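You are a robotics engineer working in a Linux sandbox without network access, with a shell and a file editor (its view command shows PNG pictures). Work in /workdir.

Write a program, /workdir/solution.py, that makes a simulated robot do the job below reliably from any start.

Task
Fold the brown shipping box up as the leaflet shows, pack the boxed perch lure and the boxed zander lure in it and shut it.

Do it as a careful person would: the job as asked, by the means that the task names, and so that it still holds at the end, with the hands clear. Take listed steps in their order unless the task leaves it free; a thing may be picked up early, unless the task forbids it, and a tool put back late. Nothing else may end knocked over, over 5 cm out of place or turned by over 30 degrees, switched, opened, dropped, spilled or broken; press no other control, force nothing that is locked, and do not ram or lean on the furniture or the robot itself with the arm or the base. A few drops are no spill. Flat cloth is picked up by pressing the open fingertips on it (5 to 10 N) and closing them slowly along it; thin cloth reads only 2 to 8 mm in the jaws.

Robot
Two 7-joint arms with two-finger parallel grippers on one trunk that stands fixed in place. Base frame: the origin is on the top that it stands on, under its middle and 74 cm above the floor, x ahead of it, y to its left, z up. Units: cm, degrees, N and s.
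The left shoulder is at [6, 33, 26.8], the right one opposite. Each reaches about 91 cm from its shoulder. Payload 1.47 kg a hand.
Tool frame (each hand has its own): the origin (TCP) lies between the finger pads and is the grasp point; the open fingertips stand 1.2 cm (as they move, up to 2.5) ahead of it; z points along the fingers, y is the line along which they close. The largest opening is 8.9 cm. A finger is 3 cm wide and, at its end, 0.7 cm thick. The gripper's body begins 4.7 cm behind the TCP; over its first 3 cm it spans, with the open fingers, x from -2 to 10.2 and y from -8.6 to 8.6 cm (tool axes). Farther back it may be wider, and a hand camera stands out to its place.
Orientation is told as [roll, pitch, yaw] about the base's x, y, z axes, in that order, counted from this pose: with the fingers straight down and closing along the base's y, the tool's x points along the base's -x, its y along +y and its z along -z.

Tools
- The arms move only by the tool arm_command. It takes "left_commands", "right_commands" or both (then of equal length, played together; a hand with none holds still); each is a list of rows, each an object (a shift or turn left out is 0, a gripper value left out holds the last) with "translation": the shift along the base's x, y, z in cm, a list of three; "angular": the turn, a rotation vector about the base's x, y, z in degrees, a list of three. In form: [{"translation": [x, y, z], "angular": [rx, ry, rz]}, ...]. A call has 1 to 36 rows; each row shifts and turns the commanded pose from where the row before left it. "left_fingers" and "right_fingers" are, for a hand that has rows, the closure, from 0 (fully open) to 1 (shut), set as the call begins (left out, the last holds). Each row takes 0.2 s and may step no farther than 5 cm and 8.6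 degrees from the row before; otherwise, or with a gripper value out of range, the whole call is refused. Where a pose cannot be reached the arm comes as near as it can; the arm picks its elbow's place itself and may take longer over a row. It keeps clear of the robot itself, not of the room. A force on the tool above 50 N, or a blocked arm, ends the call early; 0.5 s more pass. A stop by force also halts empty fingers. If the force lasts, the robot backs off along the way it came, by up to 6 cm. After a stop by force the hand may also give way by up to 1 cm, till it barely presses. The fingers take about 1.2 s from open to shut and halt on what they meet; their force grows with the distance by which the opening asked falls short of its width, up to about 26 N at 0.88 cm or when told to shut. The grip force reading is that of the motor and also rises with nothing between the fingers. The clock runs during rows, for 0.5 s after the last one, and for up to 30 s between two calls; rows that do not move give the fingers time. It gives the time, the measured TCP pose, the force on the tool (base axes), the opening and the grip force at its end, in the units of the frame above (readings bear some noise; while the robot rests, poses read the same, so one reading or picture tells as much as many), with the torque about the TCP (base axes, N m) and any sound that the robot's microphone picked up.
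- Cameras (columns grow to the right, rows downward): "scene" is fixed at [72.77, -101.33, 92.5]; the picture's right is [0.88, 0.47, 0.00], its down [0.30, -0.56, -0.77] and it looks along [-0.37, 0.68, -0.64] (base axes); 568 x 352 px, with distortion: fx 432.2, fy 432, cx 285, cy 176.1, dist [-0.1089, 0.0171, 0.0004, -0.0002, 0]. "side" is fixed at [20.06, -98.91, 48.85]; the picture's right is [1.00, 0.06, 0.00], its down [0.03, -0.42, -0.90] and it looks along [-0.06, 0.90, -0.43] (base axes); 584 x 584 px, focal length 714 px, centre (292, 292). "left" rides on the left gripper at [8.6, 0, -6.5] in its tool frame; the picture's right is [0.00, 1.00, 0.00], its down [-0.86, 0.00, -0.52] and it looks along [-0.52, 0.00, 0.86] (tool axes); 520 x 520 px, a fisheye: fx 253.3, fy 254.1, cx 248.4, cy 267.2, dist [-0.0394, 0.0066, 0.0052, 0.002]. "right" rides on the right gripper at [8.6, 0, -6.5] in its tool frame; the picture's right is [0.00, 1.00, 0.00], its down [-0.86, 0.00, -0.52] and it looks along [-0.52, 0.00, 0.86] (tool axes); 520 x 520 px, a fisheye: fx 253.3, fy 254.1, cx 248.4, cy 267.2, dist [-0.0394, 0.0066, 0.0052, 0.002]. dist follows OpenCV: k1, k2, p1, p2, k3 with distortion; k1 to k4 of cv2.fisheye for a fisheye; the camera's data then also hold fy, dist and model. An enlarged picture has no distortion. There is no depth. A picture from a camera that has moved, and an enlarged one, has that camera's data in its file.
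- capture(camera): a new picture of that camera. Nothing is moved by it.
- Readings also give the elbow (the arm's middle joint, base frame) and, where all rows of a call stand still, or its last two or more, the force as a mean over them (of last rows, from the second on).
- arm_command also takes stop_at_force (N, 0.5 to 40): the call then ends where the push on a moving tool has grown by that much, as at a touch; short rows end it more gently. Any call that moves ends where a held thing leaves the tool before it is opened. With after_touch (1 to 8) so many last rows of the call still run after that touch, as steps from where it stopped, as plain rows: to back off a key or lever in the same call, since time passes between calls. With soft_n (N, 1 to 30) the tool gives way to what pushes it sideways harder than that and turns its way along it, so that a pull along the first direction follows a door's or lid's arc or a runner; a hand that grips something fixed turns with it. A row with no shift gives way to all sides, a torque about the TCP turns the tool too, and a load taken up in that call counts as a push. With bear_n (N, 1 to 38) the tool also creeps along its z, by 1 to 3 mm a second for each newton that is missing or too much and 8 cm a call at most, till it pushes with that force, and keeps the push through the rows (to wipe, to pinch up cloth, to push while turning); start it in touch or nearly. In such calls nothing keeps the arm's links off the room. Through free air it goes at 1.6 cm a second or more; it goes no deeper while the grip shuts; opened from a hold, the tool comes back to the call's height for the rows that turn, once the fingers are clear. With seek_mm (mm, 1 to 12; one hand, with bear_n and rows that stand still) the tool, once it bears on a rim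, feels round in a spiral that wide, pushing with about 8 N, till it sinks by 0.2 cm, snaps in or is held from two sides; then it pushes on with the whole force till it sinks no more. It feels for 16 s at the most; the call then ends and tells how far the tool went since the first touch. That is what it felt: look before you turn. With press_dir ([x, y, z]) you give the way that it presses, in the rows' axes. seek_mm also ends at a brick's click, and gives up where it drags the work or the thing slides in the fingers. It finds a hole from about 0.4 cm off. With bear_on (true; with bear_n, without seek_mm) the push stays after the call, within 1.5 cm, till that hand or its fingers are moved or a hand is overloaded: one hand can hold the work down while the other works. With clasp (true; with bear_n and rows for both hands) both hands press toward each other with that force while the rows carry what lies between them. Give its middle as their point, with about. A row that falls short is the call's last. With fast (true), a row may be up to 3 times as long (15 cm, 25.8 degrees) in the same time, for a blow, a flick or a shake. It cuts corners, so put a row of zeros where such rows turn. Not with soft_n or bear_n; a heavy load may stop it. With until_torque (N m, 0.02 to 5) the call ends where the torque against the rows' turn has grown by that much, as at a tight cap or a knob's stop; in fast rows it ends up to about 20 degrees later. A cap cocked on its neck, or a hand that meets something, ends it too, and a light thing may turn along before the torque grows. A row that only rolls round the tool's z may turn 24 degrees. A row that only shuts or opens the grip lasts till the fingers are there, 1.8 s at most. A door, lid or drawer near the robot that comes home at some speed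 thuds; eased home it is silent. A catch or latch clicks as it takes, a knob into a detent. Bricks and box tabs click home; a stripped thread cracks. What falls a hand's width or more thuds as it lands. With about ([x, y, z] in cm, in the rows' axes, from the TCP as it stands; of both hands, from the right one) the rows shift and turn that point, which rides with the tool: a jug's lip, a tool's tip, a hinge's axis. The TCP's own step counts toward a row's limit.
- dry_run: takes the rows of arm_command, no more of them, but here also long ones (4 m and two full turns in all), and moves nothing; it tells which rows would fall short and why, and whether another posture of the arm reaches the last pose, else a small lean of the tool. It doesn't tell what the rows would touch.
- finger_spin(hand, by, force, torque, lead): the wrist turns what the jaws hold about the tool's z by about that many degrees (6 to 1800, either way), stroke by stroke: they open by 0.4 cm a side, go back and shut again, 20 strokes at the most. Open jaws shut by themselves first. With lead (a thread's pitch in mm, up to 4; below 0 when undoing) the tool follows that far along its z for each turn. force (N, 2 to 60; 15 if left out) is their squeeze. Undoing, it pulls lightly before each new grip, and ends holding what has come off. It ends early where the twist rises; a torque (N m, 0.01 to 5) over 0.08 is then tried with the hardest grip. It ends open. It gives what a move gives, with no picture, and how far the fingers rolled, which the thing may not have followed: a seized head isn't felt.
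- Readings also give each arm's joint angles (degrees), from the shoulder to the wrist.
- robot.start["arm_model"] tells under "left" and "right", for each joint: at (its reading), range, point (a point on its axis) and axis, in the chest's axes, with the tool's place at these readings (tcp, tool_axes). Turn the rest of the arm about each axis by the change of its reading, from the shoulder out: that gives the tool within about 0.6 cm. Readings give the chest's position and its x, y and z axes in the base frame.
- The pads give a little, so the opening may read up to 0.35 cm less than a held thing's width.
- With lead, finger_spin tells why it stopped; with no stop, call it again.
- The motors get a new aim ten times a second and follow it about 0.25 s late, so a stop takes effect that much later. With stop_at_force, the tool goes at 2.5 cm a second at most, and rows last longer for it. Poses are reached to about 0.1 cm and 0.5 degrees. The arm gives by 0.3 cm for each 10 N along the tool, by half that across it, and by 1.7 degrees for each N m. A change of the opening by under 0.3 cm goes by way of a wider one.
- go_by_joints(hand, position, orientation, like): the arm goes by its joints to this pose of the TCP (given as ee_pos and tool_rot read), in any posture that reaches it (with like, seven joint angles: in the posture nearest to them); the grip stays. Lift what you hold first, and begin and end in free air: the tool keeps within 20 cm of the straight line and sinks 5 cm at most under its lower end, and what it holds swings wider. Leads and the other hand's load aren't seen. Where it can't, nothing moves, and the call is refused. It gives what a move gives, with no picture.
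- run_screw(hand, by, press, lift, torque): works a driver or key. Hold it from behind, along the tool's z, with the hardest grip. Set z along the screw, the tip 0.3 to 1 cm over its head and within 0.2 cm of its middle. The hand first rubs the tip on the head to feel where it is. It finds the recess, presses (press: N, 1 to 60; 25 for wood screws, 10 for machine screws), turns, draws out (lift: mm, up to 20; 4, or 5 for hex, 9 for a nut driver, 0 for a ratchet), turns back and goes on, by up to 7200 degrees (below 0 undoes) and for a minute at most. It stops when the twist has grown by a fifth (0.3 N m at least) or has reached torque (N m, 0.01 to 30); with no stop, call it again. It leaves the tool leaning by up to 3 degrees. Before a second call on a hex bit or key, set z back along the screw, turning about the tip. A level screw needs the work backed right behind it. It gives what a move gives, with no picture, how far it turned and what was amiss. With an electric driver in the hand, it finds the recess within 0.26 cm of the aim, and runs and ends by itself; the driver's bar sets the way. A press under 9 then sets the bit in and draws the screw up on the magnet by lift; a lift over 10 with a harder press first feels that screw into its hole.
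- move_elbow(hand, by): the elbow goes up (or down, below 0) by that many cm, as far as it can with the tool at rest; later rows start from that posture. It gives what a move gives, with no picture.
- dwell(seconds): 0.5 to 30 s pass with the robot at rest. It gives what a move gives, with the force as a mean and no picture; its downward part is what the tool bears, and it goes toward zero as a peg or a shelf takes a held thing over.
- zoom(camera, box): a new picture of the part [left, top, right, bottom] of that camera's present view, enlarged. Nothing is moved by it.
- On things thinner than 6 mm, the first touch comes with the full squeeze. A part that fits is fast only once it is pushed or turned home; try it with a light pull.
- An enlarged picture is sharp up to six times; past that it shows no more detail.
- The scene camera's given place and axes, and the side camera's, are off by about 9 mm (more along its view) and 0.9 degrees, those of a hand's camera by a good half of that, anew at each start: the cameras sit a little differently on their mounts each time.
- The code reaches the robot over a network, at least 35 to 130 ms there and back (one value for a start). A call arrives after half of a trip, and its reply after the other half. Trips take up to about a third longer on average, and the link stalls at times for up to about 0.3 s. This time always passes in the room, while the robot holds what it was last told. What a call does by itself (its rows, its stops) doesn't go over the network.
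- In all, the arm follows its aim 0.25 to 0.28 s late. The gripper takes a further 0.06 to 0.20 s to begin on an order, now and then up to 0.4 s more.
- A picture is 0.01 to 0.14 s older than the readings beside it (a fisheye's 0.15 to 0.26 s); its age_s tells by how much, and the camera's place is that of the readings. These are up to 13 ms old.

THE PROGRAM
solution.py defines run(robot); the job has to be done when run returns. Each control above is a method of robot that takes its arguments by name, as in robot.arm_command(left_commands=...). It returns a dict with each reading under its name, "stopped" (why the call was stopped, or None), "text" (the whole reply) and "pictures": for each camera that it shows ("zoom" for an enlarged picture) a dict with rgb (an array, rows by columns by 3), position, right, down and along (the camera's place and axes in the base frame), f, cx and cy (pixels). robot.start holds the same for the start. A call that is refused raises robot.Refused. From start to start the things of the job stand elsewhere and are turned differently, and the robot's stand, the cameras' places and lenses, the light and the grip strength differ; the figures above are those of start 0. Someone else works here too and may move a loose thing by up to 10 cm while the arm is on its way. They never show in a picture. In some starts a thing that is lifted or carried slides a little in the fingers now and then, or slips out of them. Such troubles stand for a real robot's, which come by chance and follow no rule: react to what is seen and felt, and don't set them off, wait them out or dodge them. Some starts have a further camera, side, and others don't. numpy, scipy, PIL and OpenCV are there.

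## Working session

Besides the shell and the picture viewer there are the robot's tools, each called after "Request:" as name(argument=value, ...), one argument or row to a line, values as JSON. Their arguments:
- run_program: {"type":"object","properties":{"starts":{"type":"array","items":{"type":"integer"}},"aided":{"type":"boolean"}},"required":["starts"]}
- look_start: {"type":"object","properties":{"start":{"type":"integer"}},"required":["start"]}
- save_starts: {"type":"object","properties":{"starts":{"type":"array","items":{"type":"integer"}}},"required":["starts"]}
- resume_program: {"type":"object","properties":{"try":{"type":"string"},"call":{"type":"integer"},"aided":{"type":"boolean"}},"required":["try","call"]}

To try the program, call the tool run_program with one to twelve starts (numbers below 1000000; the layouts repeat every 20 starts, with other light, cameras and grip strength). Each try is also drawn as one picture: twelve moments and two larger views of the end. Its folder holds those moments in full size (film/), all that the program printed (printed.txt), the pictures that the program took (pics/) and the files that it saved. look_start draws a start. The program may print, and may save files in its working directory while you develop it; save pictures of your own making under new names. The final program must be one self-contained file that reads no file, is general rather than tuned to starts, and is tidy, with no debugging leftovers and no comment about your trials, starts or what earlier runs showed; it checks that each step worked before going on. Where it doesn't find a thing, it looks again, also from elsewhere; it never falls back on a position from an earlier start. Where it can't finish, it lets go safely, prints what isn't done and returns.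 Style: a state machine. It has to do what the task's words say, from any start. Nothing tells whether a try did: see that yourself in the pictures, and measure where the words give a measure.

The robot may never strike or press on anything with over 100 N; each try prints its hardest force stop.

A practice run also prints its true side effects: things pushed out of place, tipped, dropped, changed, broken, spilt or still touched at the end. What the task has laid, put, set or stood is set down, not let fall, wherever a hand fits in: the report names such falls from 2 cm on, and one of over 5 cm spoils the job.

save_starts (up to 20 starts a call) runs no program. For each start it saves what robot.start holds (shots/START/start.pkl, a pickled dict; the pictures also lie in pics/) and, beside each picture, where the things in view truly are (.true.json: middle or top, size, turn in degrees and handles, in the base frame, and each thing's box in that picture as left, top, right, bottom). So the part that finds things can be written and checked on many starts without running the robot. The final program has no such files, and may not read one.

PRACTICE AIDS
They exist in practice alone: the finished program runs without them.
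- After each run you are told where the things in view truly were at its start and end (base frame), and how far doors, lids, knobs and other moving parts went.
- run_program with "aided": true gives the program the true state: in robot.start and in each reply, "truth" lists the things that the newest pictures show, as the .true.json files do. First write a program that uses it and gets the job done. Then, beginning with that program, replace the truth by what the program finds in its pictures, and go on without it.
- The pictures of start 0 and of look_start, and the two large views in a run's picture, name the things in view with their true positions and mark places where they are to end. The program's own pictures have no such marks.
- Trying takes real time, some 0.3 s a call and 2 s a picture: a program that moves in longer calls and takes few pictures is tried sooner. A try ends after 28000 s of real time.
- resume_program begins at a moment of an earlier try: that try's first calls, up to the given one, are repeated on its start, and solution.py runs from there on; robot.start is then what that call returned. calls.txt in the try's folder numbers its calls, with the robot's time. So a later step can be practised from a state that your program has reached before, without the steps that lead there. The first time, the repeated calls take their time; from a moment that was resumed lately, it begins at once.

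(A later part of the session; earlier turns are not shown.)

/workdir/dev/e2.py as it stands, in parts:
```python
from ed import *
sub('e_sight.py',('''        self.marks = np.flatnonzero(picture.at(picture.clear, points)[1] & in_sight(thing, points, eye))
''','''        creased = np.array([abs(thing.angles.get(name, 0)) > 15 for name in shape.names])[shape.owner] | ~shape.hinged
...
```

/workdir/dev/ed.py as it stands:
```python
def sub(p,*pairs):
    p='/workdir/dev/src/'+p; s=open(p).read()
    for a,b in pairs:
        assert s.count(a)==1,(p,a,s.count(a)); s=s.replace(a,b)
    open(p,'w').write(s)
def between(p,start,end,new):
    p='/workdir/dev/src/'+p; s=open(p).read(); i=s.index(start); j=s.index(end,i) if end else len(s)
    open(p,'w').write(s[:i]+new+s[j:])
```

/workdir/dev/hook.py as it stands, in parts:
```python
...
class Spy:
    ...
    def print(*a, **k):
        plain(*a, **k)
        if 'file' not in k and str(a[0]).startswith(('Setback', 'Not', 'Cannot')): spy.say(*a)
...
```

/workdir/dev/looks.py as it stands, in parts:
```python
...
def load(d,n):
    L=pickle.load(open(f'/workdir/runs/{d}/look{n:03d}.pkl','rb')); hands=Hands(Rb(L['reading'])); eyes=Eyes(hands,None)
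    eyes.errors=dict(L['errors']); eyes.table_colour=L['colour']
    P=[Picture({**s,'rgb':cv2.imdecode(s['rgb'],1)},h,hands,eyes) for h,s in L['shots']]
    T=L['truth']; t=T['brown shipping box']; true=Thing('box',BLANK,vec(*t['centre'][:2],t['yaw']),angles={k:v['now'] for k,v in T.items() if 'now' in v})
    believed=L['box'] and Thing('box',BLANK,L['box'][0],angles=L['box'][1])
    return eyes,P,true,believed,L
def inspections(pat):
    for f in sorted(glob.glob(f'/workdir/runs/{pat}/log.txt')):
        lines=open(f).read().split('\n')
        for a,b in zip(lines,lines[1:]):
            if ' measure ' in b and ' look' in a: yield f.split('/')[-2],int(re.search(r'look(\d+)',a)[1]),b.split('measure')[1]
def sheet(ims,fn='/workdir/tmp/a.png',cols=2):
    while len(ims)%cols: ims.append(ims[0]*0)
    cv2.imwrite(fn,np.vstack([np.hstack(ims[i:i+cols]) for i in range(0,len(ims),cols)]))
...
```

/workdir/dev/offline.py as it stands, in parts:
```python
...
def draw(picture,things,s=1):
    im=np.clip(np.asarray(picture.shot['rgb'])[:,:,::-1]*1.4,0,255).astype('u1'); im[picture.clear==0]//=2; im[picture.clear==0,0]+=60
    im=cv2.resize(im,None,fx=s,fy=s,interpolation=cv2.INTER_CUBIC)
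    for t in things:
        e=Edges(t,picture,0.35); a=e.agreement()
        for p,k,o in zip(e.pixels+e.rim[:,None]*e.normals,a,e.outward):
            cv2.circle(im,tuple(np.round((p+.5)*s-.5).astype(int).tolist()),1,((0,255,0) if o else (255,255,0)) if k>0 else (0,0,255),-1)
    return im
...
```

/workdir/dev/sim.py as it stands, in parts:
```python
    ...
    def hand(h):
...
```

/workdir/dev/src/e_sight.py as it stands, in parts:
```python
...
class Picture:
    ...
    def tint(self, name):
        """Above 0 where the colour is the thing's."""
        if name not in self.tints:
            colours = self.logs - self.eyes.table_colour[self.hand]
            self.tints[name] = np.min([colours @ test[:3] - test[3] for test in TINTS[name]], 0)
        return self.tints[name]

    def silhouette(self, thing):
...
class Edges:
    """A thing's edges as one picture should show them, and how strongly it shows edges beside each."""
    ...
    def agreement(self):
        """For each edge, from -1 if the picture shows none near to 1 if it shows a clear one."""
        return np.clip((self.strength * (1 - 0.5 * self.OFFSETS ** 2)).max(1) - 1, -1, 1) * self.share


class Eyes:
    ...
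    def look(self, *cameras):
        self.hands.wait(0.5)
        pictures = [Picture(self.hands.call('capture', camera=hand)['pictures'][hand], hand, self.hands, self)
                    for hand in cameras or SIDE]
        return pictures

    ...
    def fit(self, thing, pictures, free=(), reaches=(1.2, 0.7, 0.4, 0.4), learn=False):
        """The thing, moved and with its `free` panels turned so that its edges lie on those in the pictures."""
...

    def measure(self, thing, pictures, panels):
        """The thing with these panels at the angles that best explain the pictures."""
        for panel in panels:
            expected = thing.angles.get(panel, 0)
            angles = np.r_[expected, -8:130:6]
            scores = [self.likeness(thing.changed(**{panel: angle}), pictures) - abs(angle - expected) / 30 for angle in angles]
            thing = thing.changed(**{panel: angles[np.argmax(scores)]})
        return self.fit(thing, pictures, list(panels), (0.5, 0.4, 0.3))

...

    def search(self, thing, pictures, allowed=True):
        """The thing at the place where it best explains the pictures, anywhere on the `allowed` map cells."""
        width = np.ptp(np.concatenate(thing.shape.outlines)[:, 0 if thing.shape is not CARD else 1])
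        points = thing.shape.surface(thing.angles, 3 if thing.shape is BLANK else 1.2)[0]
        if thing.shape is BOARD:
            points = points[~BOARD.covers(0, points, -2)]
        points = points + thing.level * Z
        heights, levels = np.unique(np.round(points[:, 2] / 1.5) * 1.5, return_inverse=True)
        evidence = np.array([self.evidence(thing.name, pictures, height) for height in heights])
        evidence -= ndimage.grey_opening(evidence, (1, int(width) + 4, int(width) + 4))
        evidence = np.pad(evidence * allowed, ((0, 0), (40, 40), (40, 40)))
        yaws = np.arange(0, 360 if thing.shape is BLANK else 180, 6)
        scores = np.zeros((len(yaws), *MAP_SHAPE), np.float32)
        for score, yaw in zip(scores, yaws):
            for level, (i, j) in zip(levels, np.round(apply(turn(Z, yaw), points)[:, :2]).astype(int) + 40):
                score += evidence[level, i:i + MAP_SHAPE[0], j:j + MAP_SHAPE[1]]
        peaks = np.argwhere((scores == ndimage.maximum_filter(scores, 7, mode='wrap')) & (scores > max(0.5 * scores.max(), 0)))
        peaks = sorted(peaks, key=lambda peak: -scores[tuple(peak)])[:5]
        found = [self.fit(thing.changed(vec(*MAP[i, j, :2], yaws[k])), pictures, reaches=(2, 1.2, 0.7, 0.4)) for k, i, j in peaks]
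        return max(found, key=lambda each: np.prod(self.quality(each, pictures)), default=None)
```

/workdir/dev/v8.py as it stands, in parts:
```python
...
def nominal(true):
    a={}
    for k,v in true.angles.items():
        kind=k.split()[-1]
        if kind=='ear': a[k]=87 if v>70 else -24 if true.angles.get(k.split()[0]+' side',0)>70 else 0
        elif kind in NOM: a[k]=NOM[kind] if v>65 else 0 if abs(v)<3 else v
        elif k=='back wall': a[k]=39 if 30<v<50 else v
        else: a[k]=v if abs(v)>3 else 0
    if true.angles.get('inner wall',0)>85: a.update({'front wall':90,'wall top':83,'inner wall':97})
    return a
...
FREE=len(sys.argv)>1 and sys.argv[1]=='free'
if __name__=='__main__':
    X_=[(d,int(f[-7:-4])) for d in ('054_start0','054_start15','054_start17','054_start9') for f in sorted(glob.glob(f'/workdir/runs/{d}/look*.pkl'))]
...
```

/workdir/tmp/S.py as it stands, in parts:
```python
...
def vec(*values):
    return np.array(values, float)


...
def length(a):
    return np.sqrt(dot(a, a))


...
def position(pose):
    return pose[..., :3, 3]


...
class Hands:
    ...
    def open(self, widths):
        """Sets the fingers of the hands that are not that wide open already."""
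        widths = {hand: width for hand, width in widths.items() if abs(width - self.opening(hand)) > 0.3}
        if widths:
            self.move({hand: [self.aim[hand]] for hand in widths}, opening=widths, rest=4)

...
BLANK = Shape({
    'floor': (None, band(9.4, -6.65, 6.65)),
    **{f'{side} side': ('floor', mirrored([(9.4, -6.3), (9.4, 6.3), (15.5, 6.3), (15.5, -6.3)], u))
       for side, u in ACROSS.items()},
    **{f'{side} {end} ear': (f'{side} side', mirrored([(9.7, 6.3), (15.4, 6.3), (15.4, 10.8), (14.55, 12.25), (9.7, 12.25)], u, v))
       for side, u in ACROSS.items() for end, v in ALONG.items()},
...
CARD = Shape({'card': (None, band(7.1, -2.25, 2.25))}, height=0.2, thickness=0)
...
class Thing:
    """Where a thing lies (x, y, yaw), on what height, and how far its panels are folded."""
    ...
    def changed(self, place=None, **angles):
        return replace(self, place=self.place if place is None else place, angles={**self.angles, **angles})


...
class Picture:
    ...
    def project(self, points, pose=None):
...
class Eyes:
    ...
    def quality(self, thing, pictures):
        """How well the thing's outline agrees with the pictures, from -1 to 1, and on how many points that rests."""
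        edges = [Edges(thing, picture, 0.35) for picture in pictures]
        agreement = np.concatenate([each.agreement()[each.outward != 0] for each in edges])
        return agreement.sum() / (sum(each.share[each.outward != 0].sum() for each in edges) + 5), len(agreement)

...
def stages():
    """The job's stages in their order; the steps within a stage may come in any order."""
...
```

```bash
cd /workdir/runs; for s in 15 0 9 17; do awk '/PLAY/{name=$0; sub(/.*PLAY /,"",name); sub(/ at .*/,"",name)} {if ($3=="dwe" && prev ~ /arm  /) {split(prev,a," "); if ($2-a[2]>=4) {p=prev; sub(/.*\* /,"",p); print name, "|", substr(p,1,50), "|", substr($0,15,110)}} prev=$0}' 054_start$s/log.txt; done | cut -c1-210
```

```text
crease raise the right side [1] left .. | tip[ 7.3 -0.1  2.4] F[ 9.2  4.9 17.3] o0.0 r tip[- |  l* tip[ 7.2 -0.1  2.2] F[4.4 2.5 8.5] o0.0 r* tip[-2.5  0.1  0.6] F[-6.1  4.3 21.7] o0.0  
crease raise the left side [0] right .. | tip[-7.1 -0.1  2.2] F[-11.1   5.7  18.3] o0.0   |  l* tip[ 5.3 -0.4  0.5] F[ 5.1  2.1 17.9] o0.0 r* tip[-6.9 -0.   1.9] F[-4.6 -0.1  8.1] o0.0  
fold_ear fold the left front ear in [0] right .. | tip[-5.8 -3.2  0.9] F[ 1.1 -1.   0. ] o0.0   |  l* tip[ 5.1 -0.1  0.5] F[ 2.8  4.7 20.2] o0.0  
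fold_ear fold the right front ear in [0] right .. | tip[ 5.8 -3.4  1. ] F[-1.2 -0.1 -0.6] o0.0   |  l* tip[-5.   0.2  0.5] F[-5.4 -0.6 22.2] o0.0  
fold_ear fold the left back ear in [2] left .. | tip[-5.7  3.6  1. ] F[-0.1 -0.6 -0.6] o0.0 r tip[  |  r* tip[  3.  -10.2   0.2] F[-3.  -6.9 22.2] o0.0  
fold_ear fold the right back ear in [3] left .. | tip[5.8 3.2 0.9] F[-0.5  0.6 -0.1] o0.0 r tip[  3. |  r* tip[  3.  -10.5   0.6] F[-4.1 -6.7 21.2] o0.0  
crease crease the right wing [0] right .. | tip[ 7.4 21.   1.4] F[ 1.2 -0.5  2.2] o0.0   |  l* tip[-4.7 20.2  0.5] F[-7.4 -4.  26.6] o0.0  
crease crease the left wing [4] left .. | tip[-6.8 20.9  1.5] F[-0.3  0.5  2.5] o0.0 r tip[  |  l* tip[-6.8 20.9  1.5] F[-0.6  0.2  2.8] o0.0 r* tip[ 2.8 20.1  0.6] F[ 4.7 -6.6 26.6] o0.0  
crease crease the flap [0] left .. | tip[-2.2 24.   2.6] F[-1.   2.3  1.6] o0.0 r tip[  |  r* tip[ 0.2 16.3  0.3] F[-1.  -9.3 29. ] o0.0  
raise_back raise the back wall [0] left .. | tip[ 9.4  5.8 11.9] F[ 0.4  6.  10.9] o0.3 r tip[- |  l* tip[ 9.4  5.7 11.9] F[ 2.7  5.3 10.5] o0.3 r* tip[-2.8 -2.1  0.4] F[-5.1 -2.2 22.7] o0.0  
shut_lid shut the lid [1] left .. | tip[ 0.1 -5.8  6.7] F[ 0.7 -1.3  6.5] o3.0   |  r* tip[ 0.1 -5.8  6.7] F[1.4 0.9 6.4] o3.0  
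crease raise the left side [0] right .. | tip[-7.6  0.1  2.4] F[-4.6  6.6 16.1] o0.0   |  l* tip[5.1 0.5 0.5] F[ 4.2 -4.3 21.8] o0.0 r* tip[-7.5  0.1  2.2] F[-5.5  3.7 11.1] o0.0  
crease raise the right side [0] left .. | tip[ 7.1 -0.   2.1] F[14.6  5.1 20.6] o0.0 r tip[- |  l* tip[ 6.9 -0.   1.8] F[4.7 2.4 7.7] o0.0 r* tip[-5.3 -0.5  0.5] F[-5.9  5.5 23.6] o0.0  
fold_ear fold the right front ear in [0] left .. | tip[ 5.6 -3.3  1. ] F[-0.4 -0.5  0.4] o0.0 r tip[- |  r* tip[-5.2 -0.2  0.5] F[-0.5  5.5 22.5] o0.0  
fold_ear fold the left front ear in [0] right .. | tip[-6.  -2.9  0.8] F[0.6 0.2 0.8] o0.0   |  l* tip[ 5.1 -0.   0.5] F[ 4.6  1.9 21.1] o0.0  
fold_ear fold the left back ear in [0] left .. | tip[-5.7  3.5  1. ] F[ 1.2 -0.  -0.3] o0.0 r tip[5 |  r* tip[5.3 0.4 0.5] F[ 1.6 -4.1 19.2] o0.0  
fold_ear fold the right back ear in [0] right .. | tip[6.  3.3 1. ] F[-0.6  1.2  0.4] o0.0   |  l* tip[-5.   0.1  0.5] F[-5.5 -1.8 23.3] o0.0  
crease raise the left side [0] right .. | tip[-7.4 -0.   2.3] F[-8.4  7.6 19.2] o0.0   |  l* tip[5.2 0.  0.5] F[ 6.   0.4 22.2] o0.0 r* tip[-7.2 -0.1  1.9] F[-4.3  3.4  6.8] o0.0  
crease raise the right side [0] left .. | tip[7.  0.1 2.3] F[13.   3.3 16.1] o0.0 r tip[-5.7 |  l* tip[6.8 0.1 1.9] F[ 5.2 -0.2  7.3] o0.0 r* tip[-5.7 -0.3  0.5] F[-4.3  4.8 21.6] o0.0  
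fold_ear fold the right front ear in [0] left .. | tip[ 5.7 -3.3  1. ] F[-0.1  0.4  0. ] o0.0 r tip[- |  r* tip[-5.4 -0.1  0.5] F[ 1.3  6.6 22. ] o0.0  
fold_ear fold the left front ear in [0] right .. | tip[-5.7 -3.3  1. ] F[ 0.6  0.3 -0.6] o0.0   |  l* tip[5.  0.  0.5] F[ 5.1  3.7 21.4] o0.0  
fold_ear fold the right back ear in [2] right .. | tip[6.  3.3 1.1] F[-0.7 -0.   1. ] o0.0   |  l* tip[ -3.1 -10.2   0.3] F[ 4.6 -7.2 24. ] o0.0  
fold_ear fold the left back ear in [3] right .. | tip[-5.8  3.   0.9] F[ 0.7  0.9 -0.1] o0.0   |  l* tip[ -3.  -10.5   0.6] F[ 3.9 -6.1 20.9] o0.0  
crease raise the left side [1] right .. | tip[-7.2  0.2  2.6] F[-7.2  6.7 16.1] o0.0   |  l* tip[2.5 0.5 0.6] F[ 5.5 -2.  22.9] o0.0 r* tip[-7.1  0.2  2.3] F[-4.6  2.3 10.3] o0.0  
crease raise the right side [1] left .. | tip[ 6.8 -0.2  2.3] F[10.6  2.3 16.9] o0.0 r tip[- |  l* tip[ 6.7 -0.2  2. ] F[3.2 1.5 9.2] o0.0 r* tip[-3.3 -0.   0.6] F[-3.2  4.  22.1] o0.0  
fold_ear fold the right front ear in [2] left .. | tip[ 5.9 -3.5  1. ] F[ 0.5 -0.8  0.3] o0.0 r tip[- |  r* tip[-2.9 10.3  0.3] F[-0.   5.9 21.1] o0.0  
fold_ear fold the right back ear in [2] right .. | tip[5.5 3.4 1.1] F[-0.8 -0.7 -0.8] o0.0   |  l* tip[ -3.1 -10.3   0.3] F[ 0.9 -7.7 23.6] o0.0  
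fold_ear fold the left back ear in [3] right .. | tip[-5.5  3.2  1.1] F[0.2 0.3 1.2] o0.0   |  l* tip[ -2.8 -10.6   0.6] F[ 4.4 -6.7 23.4] o0.0  
fold_ear fold the left front ear in [0] left .. | tip[-5.7 -3.3  1.2] F[1.3 0.6 0.1] o0.0 r tip[ 5.2 |  r* tip[ 5.2 -0.2  0.5] F[ 3.2  4.6 22.1] o0.0  
```

```bash
cd /workdir/dev; cat > e3.py <<'E'
from ed import *
between('e_sight.py','    def measure(','    def search(','''    def measure(self, thing, pictures, states):
        """The thing as it is believed to be or in one of these states, whichever explains the pictures best.

        Also gives its lead over the states that differ much from it.
        """
        options = [thing, *(thing.changed(**state) for state in states)]
        scores = np.array([self.likeness(option, pictures) for option in options])
        angles = np.array([[option.angles.get(panel, 0) for panel in states[0]] for option in options])
        best = np.argmax(scores - np.minimum(np.abs(angles - angles[0]).max(1) / 8, 2))
        return options[best], scores[best] - scores[np.abs(angles - angles[best]).max(1) > 20].max()

    @staticmethod
    def likeness(thing, pictures):
        """How well the pictures show the thing's edges, less how much they show of other colours within its outline."""
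        score = 0
        for picture in pictures:
            foreign = np.clip(-picture.tint(thing.name) * 15, 0, 1) * picture.clear
            pixels_per_cm = picture.shot['f'] / length(position(picture.pose) - position(thing.pose))
            score += Edges(thing, picture, 0.4).agreement().sum() - (foreign * picture.silhouette(thing)).sum() / pixels_per_cm ** 2
        return score

''')
E
python3 e3.py; cat > v10.py <<'E'
"""measure benchmark: each step's panels judged in the looks round it, believing them done"""
from v8 import *
def grid(panel,lo,hi,st): return [{panel:a} for a in range(lo,hi+1,st)]
def states_of(name):
    st=[s for stage in stages() for s in stage if s.name==name][0]
    if getattr(st,'states',None): return st,st.states
    p=list(st.limits)[0]
    if p=='front wall': return st,[{'front wall':a,'wall top':c,'inner wall':c} for a in range(0,91,7) for c in range(0,75,12)]
    if p=='lid': return st,[{'back wall':a,'lid':c} for a in range(34,95,5) for c in range(0,96,6)]
    return st,grid(p,-30 if 'ear' in p else 0,110,3 if p=='back wall' else 5)
def one(x):
    d,n,name=x; eyes,P,true,bel,L=load(d,n); st,states=states_of(name); t0=time.process_time()
    t=Thing('box',BLANK,true.place+np.random.default_rng(n).normal(0,1,3)*(.3,.3,.7),angles=nominal(true)).changed(**{k:v for k,v in st.leaves.items() if k in states[0]})
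    t=eyes.fit(t,P); g,lead=eyes.measure(t,P,states); ks=list(states[0]); f=eyes.fit(g,P,ks,(.7,.4,.3))
    return d,n,name,[round(true.angles.get(k,0)) for k in ks],[round(g.angles[k]) for k in ks],[round(f.angles[k]) for k in ks],round(lead,1),round(time.process_time()-t0,1)
if __name__=='__main__':
    J=[]
    for d in sys.argv[1:]:
        name=None; first=False
        lines=open(f'/workdir/runs/{d}/log.txt').read().split('\n')
        for a,b in zip(lines,lines[1:]):
            m=re.search(r'PLAY (crease|fold_ear|fold_front|raise_back|shut_lid) (.*) \[\d',a)
            if 'PLAY' in a: name=m and m[2]; first=True
            if ' look' in a and name and (first or ' measure ' in b): J.append((d,int(re.search(r'look(\d+)',a)[1]),name)); first=False
    R=mp.Pool(2).map(one,J,1)
    for r in R:
        bad=np.abs(np.subtract(r[3],r[5])).max()>8
        if bad or r[6]<4: print('BAD' if bad else 'low',*r)
    print(len(R),np.percentile([r[6] for r in R],[5,20,50]),max(r[7] for r in R))
E
time python3 v10.py 054_start0 054_start15 054_start9 054_start17 053_start10
```

```text
multiprocessing.pool.RemoteTraceback: 
"""
Traceback (most recent call last):
  File "/workdir/dev/v10.py", line 12, in one
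    d,n,name=x; eyes,P,true,bel,L=load(d,n); st,states=states_of(name); t0=time.process_time()
                                                       ~~~~~~~~~^^^^^^
  File "/workdir/dev/v10.py", line 5, in states_of
    st=[s for stage in stages() for s in stage if s.name==name][0]
       ~~~~~~~~~~~~~~~~~~~~~~~~~~~~~~~~~~~~~~~~~~~~~~~~~~~~~~~~^^^
IndexError: list index out of range
"""

The above exception was the direct cause of the following exception:

Traceback (most recent call last):
  File "/workdir/dev/v10.py", line 25, in <module>
    R=mp.Pool(2).map(one,J,1)
IndexError: list index out of range

real	4m22.636s
user	8m21.799s
sys	0m1.796s
```

```bash
cd /workdir/dev; grep -h -o "PLAY.*\]" ../runs/053_start10/log.txt | sort | uniq | cut -c1-80 | head -4; sed -i 's/ (\.\*) \\\[\\d/ ([a-z ]*) \\[\\d/' v10.py; grep -n "re.search(r'PLAY" v10.py; time python3 v10.py 054_start0 054_start15 054_start9 054_start17 053_start10
```

```text
PLAY crease raise the left side [0] right .! at [22.1 11.9 92. ]
PLAY crease raise the right side [1] left !. at [22.  11.9 91.8]
PLAY drag_blank   left !. at [ 8.2 15.3 92. ]
PLAY drag_blank   left !. at [18.3 12.8 92.7]
22:            m=re.search(r'PLAY (crease|fold_ear|fold_front|raise_back|shut_lid) ([a-z ]*) \[\d',a)
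low 054_start15 33 crease the right wing [92] [92] [92] -0.9 3.0
BAD 054_start9 28 fold the front wall [52, 54, 60] [90, 86, 94] [93, 86, 96] 4.5 7.6
low 054_start9 41 fold the front wall [41, 45, 49] [42, 48, 48] [41, 47, 50] 1.9 8.1
BAD 054_start9 43 fold the front wall [42, 45, 49] [42, 48, 48] [41, 26, 71] 100.8 8.9
low 054_start17 40 fold the front wall [41, 45, 48] [42, 48, 48] [42, 45, 47] 3.7 7.8
BAD 053_start10 35 fold the front wall [41, 46, 42] [35, 48, 48] [41, 36, 52] 69.2 9.3
BAD 053_start10 38 fold the front wall [41, 46, 42] [63, 72, 72] [67, 73, 73] 2.1 7.8
low 053_start10 41 fold the front wall [26, 44, 40] [28, 36, 36] [25, 37, 39] 2.4 7.9
108 [ 4.4 12.4 26.8] 20.0
real	4m43.134s
user	8m57.600s
sys	0m1.921s
```

```bash
cd /workdir/runs; grep -B4 "passed its limit" 054_start0/log.txt | cut -c1-170; grep -n -A45 "PLAY pick_case" 054_start15/log.txt | cut -c1-170 | head -100
```

```text
 83   192 look11 [ 33.2  -9.  110. ] lbe=-12 lfe=-12 ls=84
 83   192 track box moved [ 0.  -0.1  0.1] error [-0.2 -0.2  0.5] quality 0.60 109 
 84   197 arm stop_at_force=6  l* tip[17.6 -0.1  0.6] F[ 0.1  0.1 -0.4] o0.0 r tip[-5.3 -0.3  0.5] F[ 0.5  5.9 22.4] o0.0  
 85   199 arm stop_at_force=2  l* tip[17.6 -0.1  0. ] F[ 0.  -0.9  0.3] o0.0 r tip[-5.3 -0.3  0.5] F[-1.6  5.9 22.2] o0.0  (touch)
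 86   201 arm  l* tip[16.9 -0.2 -0. ] F[-0.2  0.7  0.1] o0.0 r tip[-5.3 -0.4  0.5] F[0.  0.6 2.8] o0.0  stops so far: 1, the hardest at 50 N stopped in row 7 (left hand):
 86   201 Setback: stopped in row 7 (left hand): the force on the tool passed its limit at 50 N (the readings are from after the stop); the commanded pose is now the meas
--
187   426 look25 [ 29.9 -12.2 -70. ] lbe=-12 lfe=89 ls=84 rbe=-30 rfe=87 rs=90
187   426 track box moved [ 0.2 -0.   0.4] error [ 0.1 -0.  -0. ] quality 0.46 279 
188   428 arm  l* tip[-16.5  10.2   9.2] F[-1.  -0.7 -0.1] o0.0 r* tip[ 7.3  0.2 12.1] F[ 0.6 -0.   0.7] o0.0  
189   433 arm stop_at_force=6  r* tip[5.3 0.1 1.1] F[ 0.5 -0.7 -0.3] o0.0  
190   434 arm bear_n=22  r* tip[5.4 0.4 0.5] F[ 1.3 -0.5  1.4] o0.0  stops so far: 2, the hardest at 50 N stopped in row 4 (right hand): the force on the tool passed its 
190   434 Setback: stopped in row 4 (right hand): the force on the tool passed its limit at 50 N (the readings are from after the stop); the commanded pose is now the mea
412:384   936 PLAY pick_case pack the perch lure [] left .. at [ 35.5  51.5 107.6] score 8.5 cpu 293
413-385   939 arm  l* tip[-0.2  9.7 18.6] F[-0.2  0.2 -0.2] o6.8  
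414-386   941 go_  l* tip[0.  0.  9.9] F[ 0.5 -0.3 -0.1] o6.8 q[-68 -18  36 150  14  46  64] dq2  
415-388   942 dwe   
416-390   942 look46 [39.7 -2.5 14. ] bw=41 flap=80 fw=90 iw=97 lbe=85 lfe=90 ls=89 lw=91 lid=-4 rbe=88 rfe=90 rs=89 rw=91 wt=83
417-390   942 track perch moved [ 0.   0.1 -0.1] error [-0.1  0.1  0.6] quality 0.74 48 
418-391   943 arm  l* tip[ 0.1 -0.  10. ] F[-0.5 -0.4  0.1] o6.8  
419-392   948 arm stop_at_force=6  l* tip[ 0.2 -0.   0.9] F[-0.1 -0.2 -0.2] o6.8  
420-393   950 arm  l* tip[ 0.2 -0.   0.6] F[0.4 0.5 0.5] o4.8  
421-394   951 arm  l* tip[ 0.1 -0.   5.6] F[-0.4  0.8 -0.1] o4.8  
422-394   951 PLAY put_case pack the perch lure [0] left .. at [ 39.7  -2.4 374.6] score 8.5 cpu 294
423-395   954 go_  l* tip[19.1 47.3 12.6] F[0.2 0.3 0.5] o4.8 q[-65 -11  45 142  10  36  62] dq2  
424-396   957 go_  l* tip[ 0.1 -2.1  9.7] F[ 0.   0.4 -0.3] o4.8 q[-77 -28 119 116  31  54  41] dq2  
425-398   958 dwe   
426-400   958 look47 [39.7 -2.5 14. ] bw=41 flap=80 fw=90 iw=97 lbe=85 lfe=90 ls=89 lw=91 lid=-4 rbe=88 rfe=90 rs=89 rw=91 wt=83
427-400   958 track box moved [-0.2 -0.1 -0.7] error [-0.2  0.  -0.1] quality 0.82 176 
428-401   960 arm  l* tip[-0.3 -2.3  9.6] F[ 0.4  0.6 -0.7] o4.8  
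429-402   962 arm  l* tip[-0.4 -2.1  8.9] F[-0.2  0.3 -0.9] o4.8  
430-403   965 arm stop_at_force=6  l* tip[-0.3 -2.   2.7] F[ 0.8 -0.   0.2] o4.8  
431-404   968 arm stop_at_force=2  l* tip[-0.3 -2.   1.7] F[-0.8 -0.5  0.4] o4.8  (touch)
432-405   970 arm  l* tip[-0.3 -1.8  1.8] F[0.6 0.5 0.6] o5.6  
433-406   972 arm  l* tip[-0.3 -0.8  4.5] F[ 0.4 -0.8 -0.3] o5.6  
434-407   973 arm  l* tip[-0.2 -2.3 14.8] F[-0.7  0.1  0.7] o5.6  
435-408   974 dwe   
436-410   974 look48 [39.7 -2.5 14. ] bw=41 flap=80 fw=90 iw=97 lbe=85 lfe=90 ls=89 lw=91 lid=-4 rbe=88 rfe=90 rs=89 rw=91 wt=83
437-411   977 go_  l* tip[ 8.9  4.1 17. ] F[ 0.5 -0.4 -0.5] o5.6 q[-72 -28 102 114  25  60  54] dq2  
438-412   979 go_  l* tip[-0.3 52.6 19.3] F[ 0.3 -0.5  0.5] o5.6 q[-86 -58  38 154  32  80 138] dq2  
439-413   981 arm  l* tip[-0.3 52.6 20.2] F[-0.1 -0.1 -0.4] o8.9  
440-414   982 dwe   
441-416   982 look49 [39.7 -2.5 14. ] bw=41 flap=80 fw=90 iw=97 lbe=85 lfe=90 ls=89 lw=91 lid=-4 rbe=88 rfe=90 rs=89 rw=91 wt=83
442:416   982 PLAY pick_case pack the zander lure [] left .. at [ 27.4  48.9 107.6] score 6.4 cpu 298
443-417   986 arm  l* tip[-0.1  1.2 18.6] F[ 0.7 -0.2  0. ] o6.8  
444-418   989 go_  l* tip[-0.  0. 10.] F[ 0.1 -0.3 -0.5] o6.8 q[-98 -64  60 160  54  75  28] dq4  
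445-420   990 dwe   
446-422   990 look50 [39.7 -2.5 14. ] bw=41 flap=80 fw=90 iw=97 lbe=85 lfe=90 ls=89 lw=91 lid=-4 rbe=88 rfe=90 rs=89 rw=91 wt=83
447-422   990 track zander moved [ 11.4 -56.9 -93.1] error [ 11.3 -56.9  87.5] quality 0.54 45 BIG
448-422   990 CHEATED
449-422   990 Setback: the zander has moved.
450-423   992 dwe   
451-424   993 arm  l* tip[-0.   0.1 14.2] F[ 1.  -0.1  0.9] o6.8  
452-425   994 dwe   
453-427   994 look51 [39.7 -2.5 14. ] bw=41 flap=80 fw=90 iw=97 lbe=85 lfe=90 ls=89 lw=91 lid=-4 rbe=88 rfe=90 rs=89 rw=91 wt=83
454-427   994 track box moved [0.2 0.  0.7] error [0.1 0.1 0.6] quality 0.91 111 
455-428   999 go_  l* tip[-1.7 -1.5 18.6] F[ 0.6 -0.2 -0.2] o6.8 q[ -82  -53   40  151   32   76 -116] dq5  
456-429  1001 arm  l* tip[-1.7 -1.5 19.3] F[0.5 0.7 0.4] o8.9  
457-430  1002 dwe   
458-432  1002 look52 [39.7 -2.5 14. ] bw=41 flap=80 fw=90 iw=97 lbe=85 lfe=90 ls=89 lw=91 lid=-4 rbe=88 rfe=90 rs=89 rw=91 wt=83
459:432  1002 PLAY pick_case pack the zander lure [] left .. at [ 27.4  48.9 107.7] score 6.3 cpu 300
460-433  1005 arm  l* tip[-1.7 -1.4 18.6] F[-0.  -0.1 -0.2] o6.8  
461-434  1009 go_  l* tip[-0.  0. 10.] F[ 0.  -0.9 -0.5] o6.8 q[-98 -64  61 160  54  75  28] dq3  
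462-436  1010 dwe   
463-438  1010 look53 [39.7 -2.5 14. ] bw=41 flap=80 fw=90 iw=97 lbe=85 lfe=90 ls=89 lw=91 lid=-4 rbe=88 rfe=90 rs=89 rw=91 wt=83
464-438  1010 track zander moved [ 11.3 -56.9 -93.4] error [ 11.3 -56.9  87.3] quality 0.55 45 BIG
465-438  1010 CHEATED
466-438  1010 Setback: the zander has moved.
467-439  1012 dwe   
468-440  1013 arm  l* tip[-0.1  0.  14.1] F[-0.6 -0.8  0.1] o6.8  
469-441  1014 dwe   
470-443  1014 look54 [39.7 -2.5 14. ] bw=41 flap=80 fw=90 iw=97 lbe=85 lfe=90 ls=89 lw=91 lid=-4 rbe=88 rfe=90 rs=89 rw=91 wt=83
471-443  1014 track box moved [0. 0. 0.] error [0.1 0.1 0.6] quality 0.90 111 
472-444  1017 go_  l* tip[ 1.2 -2.5 18.6] F[-0.6  0.1  0. ] o6.8 q[-92 -51  45 148  34  76 -22] dq4  
473-445  1019 arm  l* tip[ 1.2 -2.5 19.3] F[ 0.3 -0.2  0.6] o8.9  
474-446  1020 dwe   
475-448  1020 look55 [39.7 -2.5 14. ] bw=41 flap=80 fw=90 iw=97 lbe=85 lfe=90 ls=89 lw=91 lid=-4 rbe=88 rfe=90 rs=89 rw=91 wt=83
476:448  1020 PLAY pick_case pack the zander lure [] left .. at [ 27.4  48.9 107.7] score 6.7 cpu 302
477-449  1023 arm  l* tip[ 1.3 -2.5 18.6] F[ 0.3 -0.5  0.3] o6.8  
478-450  1025 go_  l* tip[-0.  0. 10.] F[-0.5 -0.4  0.3] o6.8 q[-98 -64  60 160  54  75  27] dq4  
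479-452  1026 dwe   
480-454  1026 look56 [39.7 -2.5 14. ] bw=41 flap=80 fw=90 iw=97 lbe=85 lfe=90 ls=89 lw=91 lid=-4 rbe=88 rfe=90 rs=89 rw=91 wt=83
481-454  1026 LOST the zander was not found
482-454  1026 track zander moved [0. 0. 0.] error [-0.  -0.   0.7] quality 0.40 48 
483-455  1028 arm  l* tip[-0.  0. 10.] F[-0.2  1.1 -0.5] o6.8  
484-456  1032 arm stop_at_force=6  l* tip[ 0.  -0.   0.9] F[ 0.1 -0.   1. ] o6.8 DEV28 q[-93 -28  69 166  49  35  38] mutual20.6  
485-457  1034 arm  l* tip[ 0.  -0.   0.5] F[ 0.1 -0.3  0.5] o4.8  
486-458  1036 arm  l* tip[-0.1  0.1  5.6] F[0.  0.  0.4] o4.8  
487-458  1036 PLAY put_case pack the zander lure [0] left .. at [ 39.8  -2.4 374.6] score 8.6 cpu 303
488-459  1039 go_  l* tip[18.7 11.8 17.5] F[ 0.7 -0.3 -0.6] o4.8 q[-74 -33  89 124  46  48  33] dq1  
489-460  1041 go_  l* tip[0.1 2.8 9.6] F[-0.2 -1.1 -0.5] o4.8 q[-62 -35 100 124  42  58  29] dq1  
490-462  1042 dwe   
491-464  1042 look57 [39.7 -2.5 14. ] bw=41 flap=80 fw=90 iw=97 lbe=85 lfe=90 ls=89 lw=91 lid=-4 rbe=88 rfe=90 rs=89 rw=91 wt=83
492-464  1042 track box moved [-0.1 -0.1 -0.3] error [-0.  -0.   0.3] quality 0.72 195 
493-465  1044 arm  l* tip[-0.3  2.5  9.6] F[ 0.9  1.3 -0.6] o4.8  
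494-466  1046 arm  l* tip[-0.2  2.8  8.7] F[ 0.3  0.  -0.9] o4.8  
495-467  1049 arm stop_at_force=6  l* tip[-0.2  2.8  2.5] F[-1.  -0.5 -1. ] o4.8  
496-468  1052 arm stop_at_force=2  l* tip[-0.2  3.2  1.6] F[-0.8  0.   0.1] o4.8  (touch)
497-469  1054 arm  l* tip[-0.1  3.3  1.7] F[ 0.4  0.5 -0.3] o5.6  
498-470  1056 arm  l* tip[-0.1  4.1  4.6] F[ 0.2 -0.8  1.2] o5.6  
499-471  1058 arm  l* tip[-0.1 -2.4 14.6] F[ 0.2  0.4 -0.5] o5.6  
500-472  1059 dwe   
501-474  1059 look58 [39.7 -2.5 14. ] bw=41 flap=80 fw=90 iw=97 lbe=85 lfe=90 ls=89 lw=91 lid=-4 rbe=88 rfe=90 rs=89 rw=91 wt=83
502-474  1059 PLAY shut_lid shut the lid [1] left .. at [ 39.7  -2.5 374.3] score 7.9 cpu 305
503-475  1062 arm  l* tip[ 0.  -2.4 14.3] F[ 0.4 -0.5  0. ] o0.0 r* tip[-10.1 -24.7  25.9] F[0.  0.2 0.6] o3.0  
504-476  1065 go_  l* tip[-0.4 28.3 19.2] F[-0.5 -0.2 -0.7] o0.0 q[-42 -28  20 151  46  88  70] dq2  
505-477  1067 go_  r* tip[-0.1 -9.9 11.6] F[-0.5  0.   0. ] o3.0 q[-82 -33  90 128  57  78  56] dq1  
506-479  1068 dwe   
507-481  1068 look59 [39.7 -2.5 14. ] bw=41 flap=80 fw=90 iw=97 lbe=85 lfe=90 ls=89 lw=91 lid=-4 rbe=88 rfe=90 rs=89 rw=91 wt=83
508-481  1068 track box moved [-0.   0.   0.2] error [-0.1  0.   0.5] quality 0.40 149 
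509-482  1069 arm  l* tip[-0.5 28.3 19.3] F[0.4 0.1 0.3] o0.0 r* tip[-0.1 -9.9 11.6] F[ 0.1 -0.7 -0.3] o3.0  
510-483  1073 arm stop_at_force=6  r* tip[-0.1 -9.3  4.3] F[-0.3 -0.7  0.4] o3.0  
511-484  1074 arm  r* tip[-0.1 -8.2  4.5] F[ 0.9 -0.2 -0.5] o3.0  
```

```bash
cd /workdir/dev; cat > v11.py <<'E'
from looks import *
def lure(L,name):
    t=L['truth'][f'boxed {name} lure']; return Thing(name,CARD,vec(*t['centre'][:2],t['yaw']),t['centre'][2]-1)
if __name__=='__main__':
    ims=[]
    for a in sys.argv[1:]:
        d,n,name,h=a.split(':'); eyes,P,true,bel,L=load(d,int(n)); t=lure(L,name); p=[p for p in P if p.hand[0]==h][0]
        c=p.project(position(t.pose))[0].astype(int); x0,y0=np.clip(c-(130,150),0,260)
        ims.append(draw(p,[t],2)[2*y0:2*y0+520,2*x0:2*x0+520]); ims.append(cv2.resize(cv2.applyColorMap(np.clip(128+p.tint(name)*400,0,255).astype('u1'),cv2.COLORMAP_JET),None,fx=2,fy=2)[2*y0:2*y0+520,2*x0:2*x0+520]); print(a,eyes.quality(t,P))
    sheet(ims)
E
python3 v11.py 054_start15:50:zander:l 054_start15:57:zander:l 054_start15:58:zander:l
```

```text
054_start15:50:zander:l (np.float64(0.36838273050982545), 48)
054_start15:57:zander:l (np.float64(0.03322867168109122), 51)
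054_start15:58:zander:l (np.float64(0.053872915937649306), 75)
```

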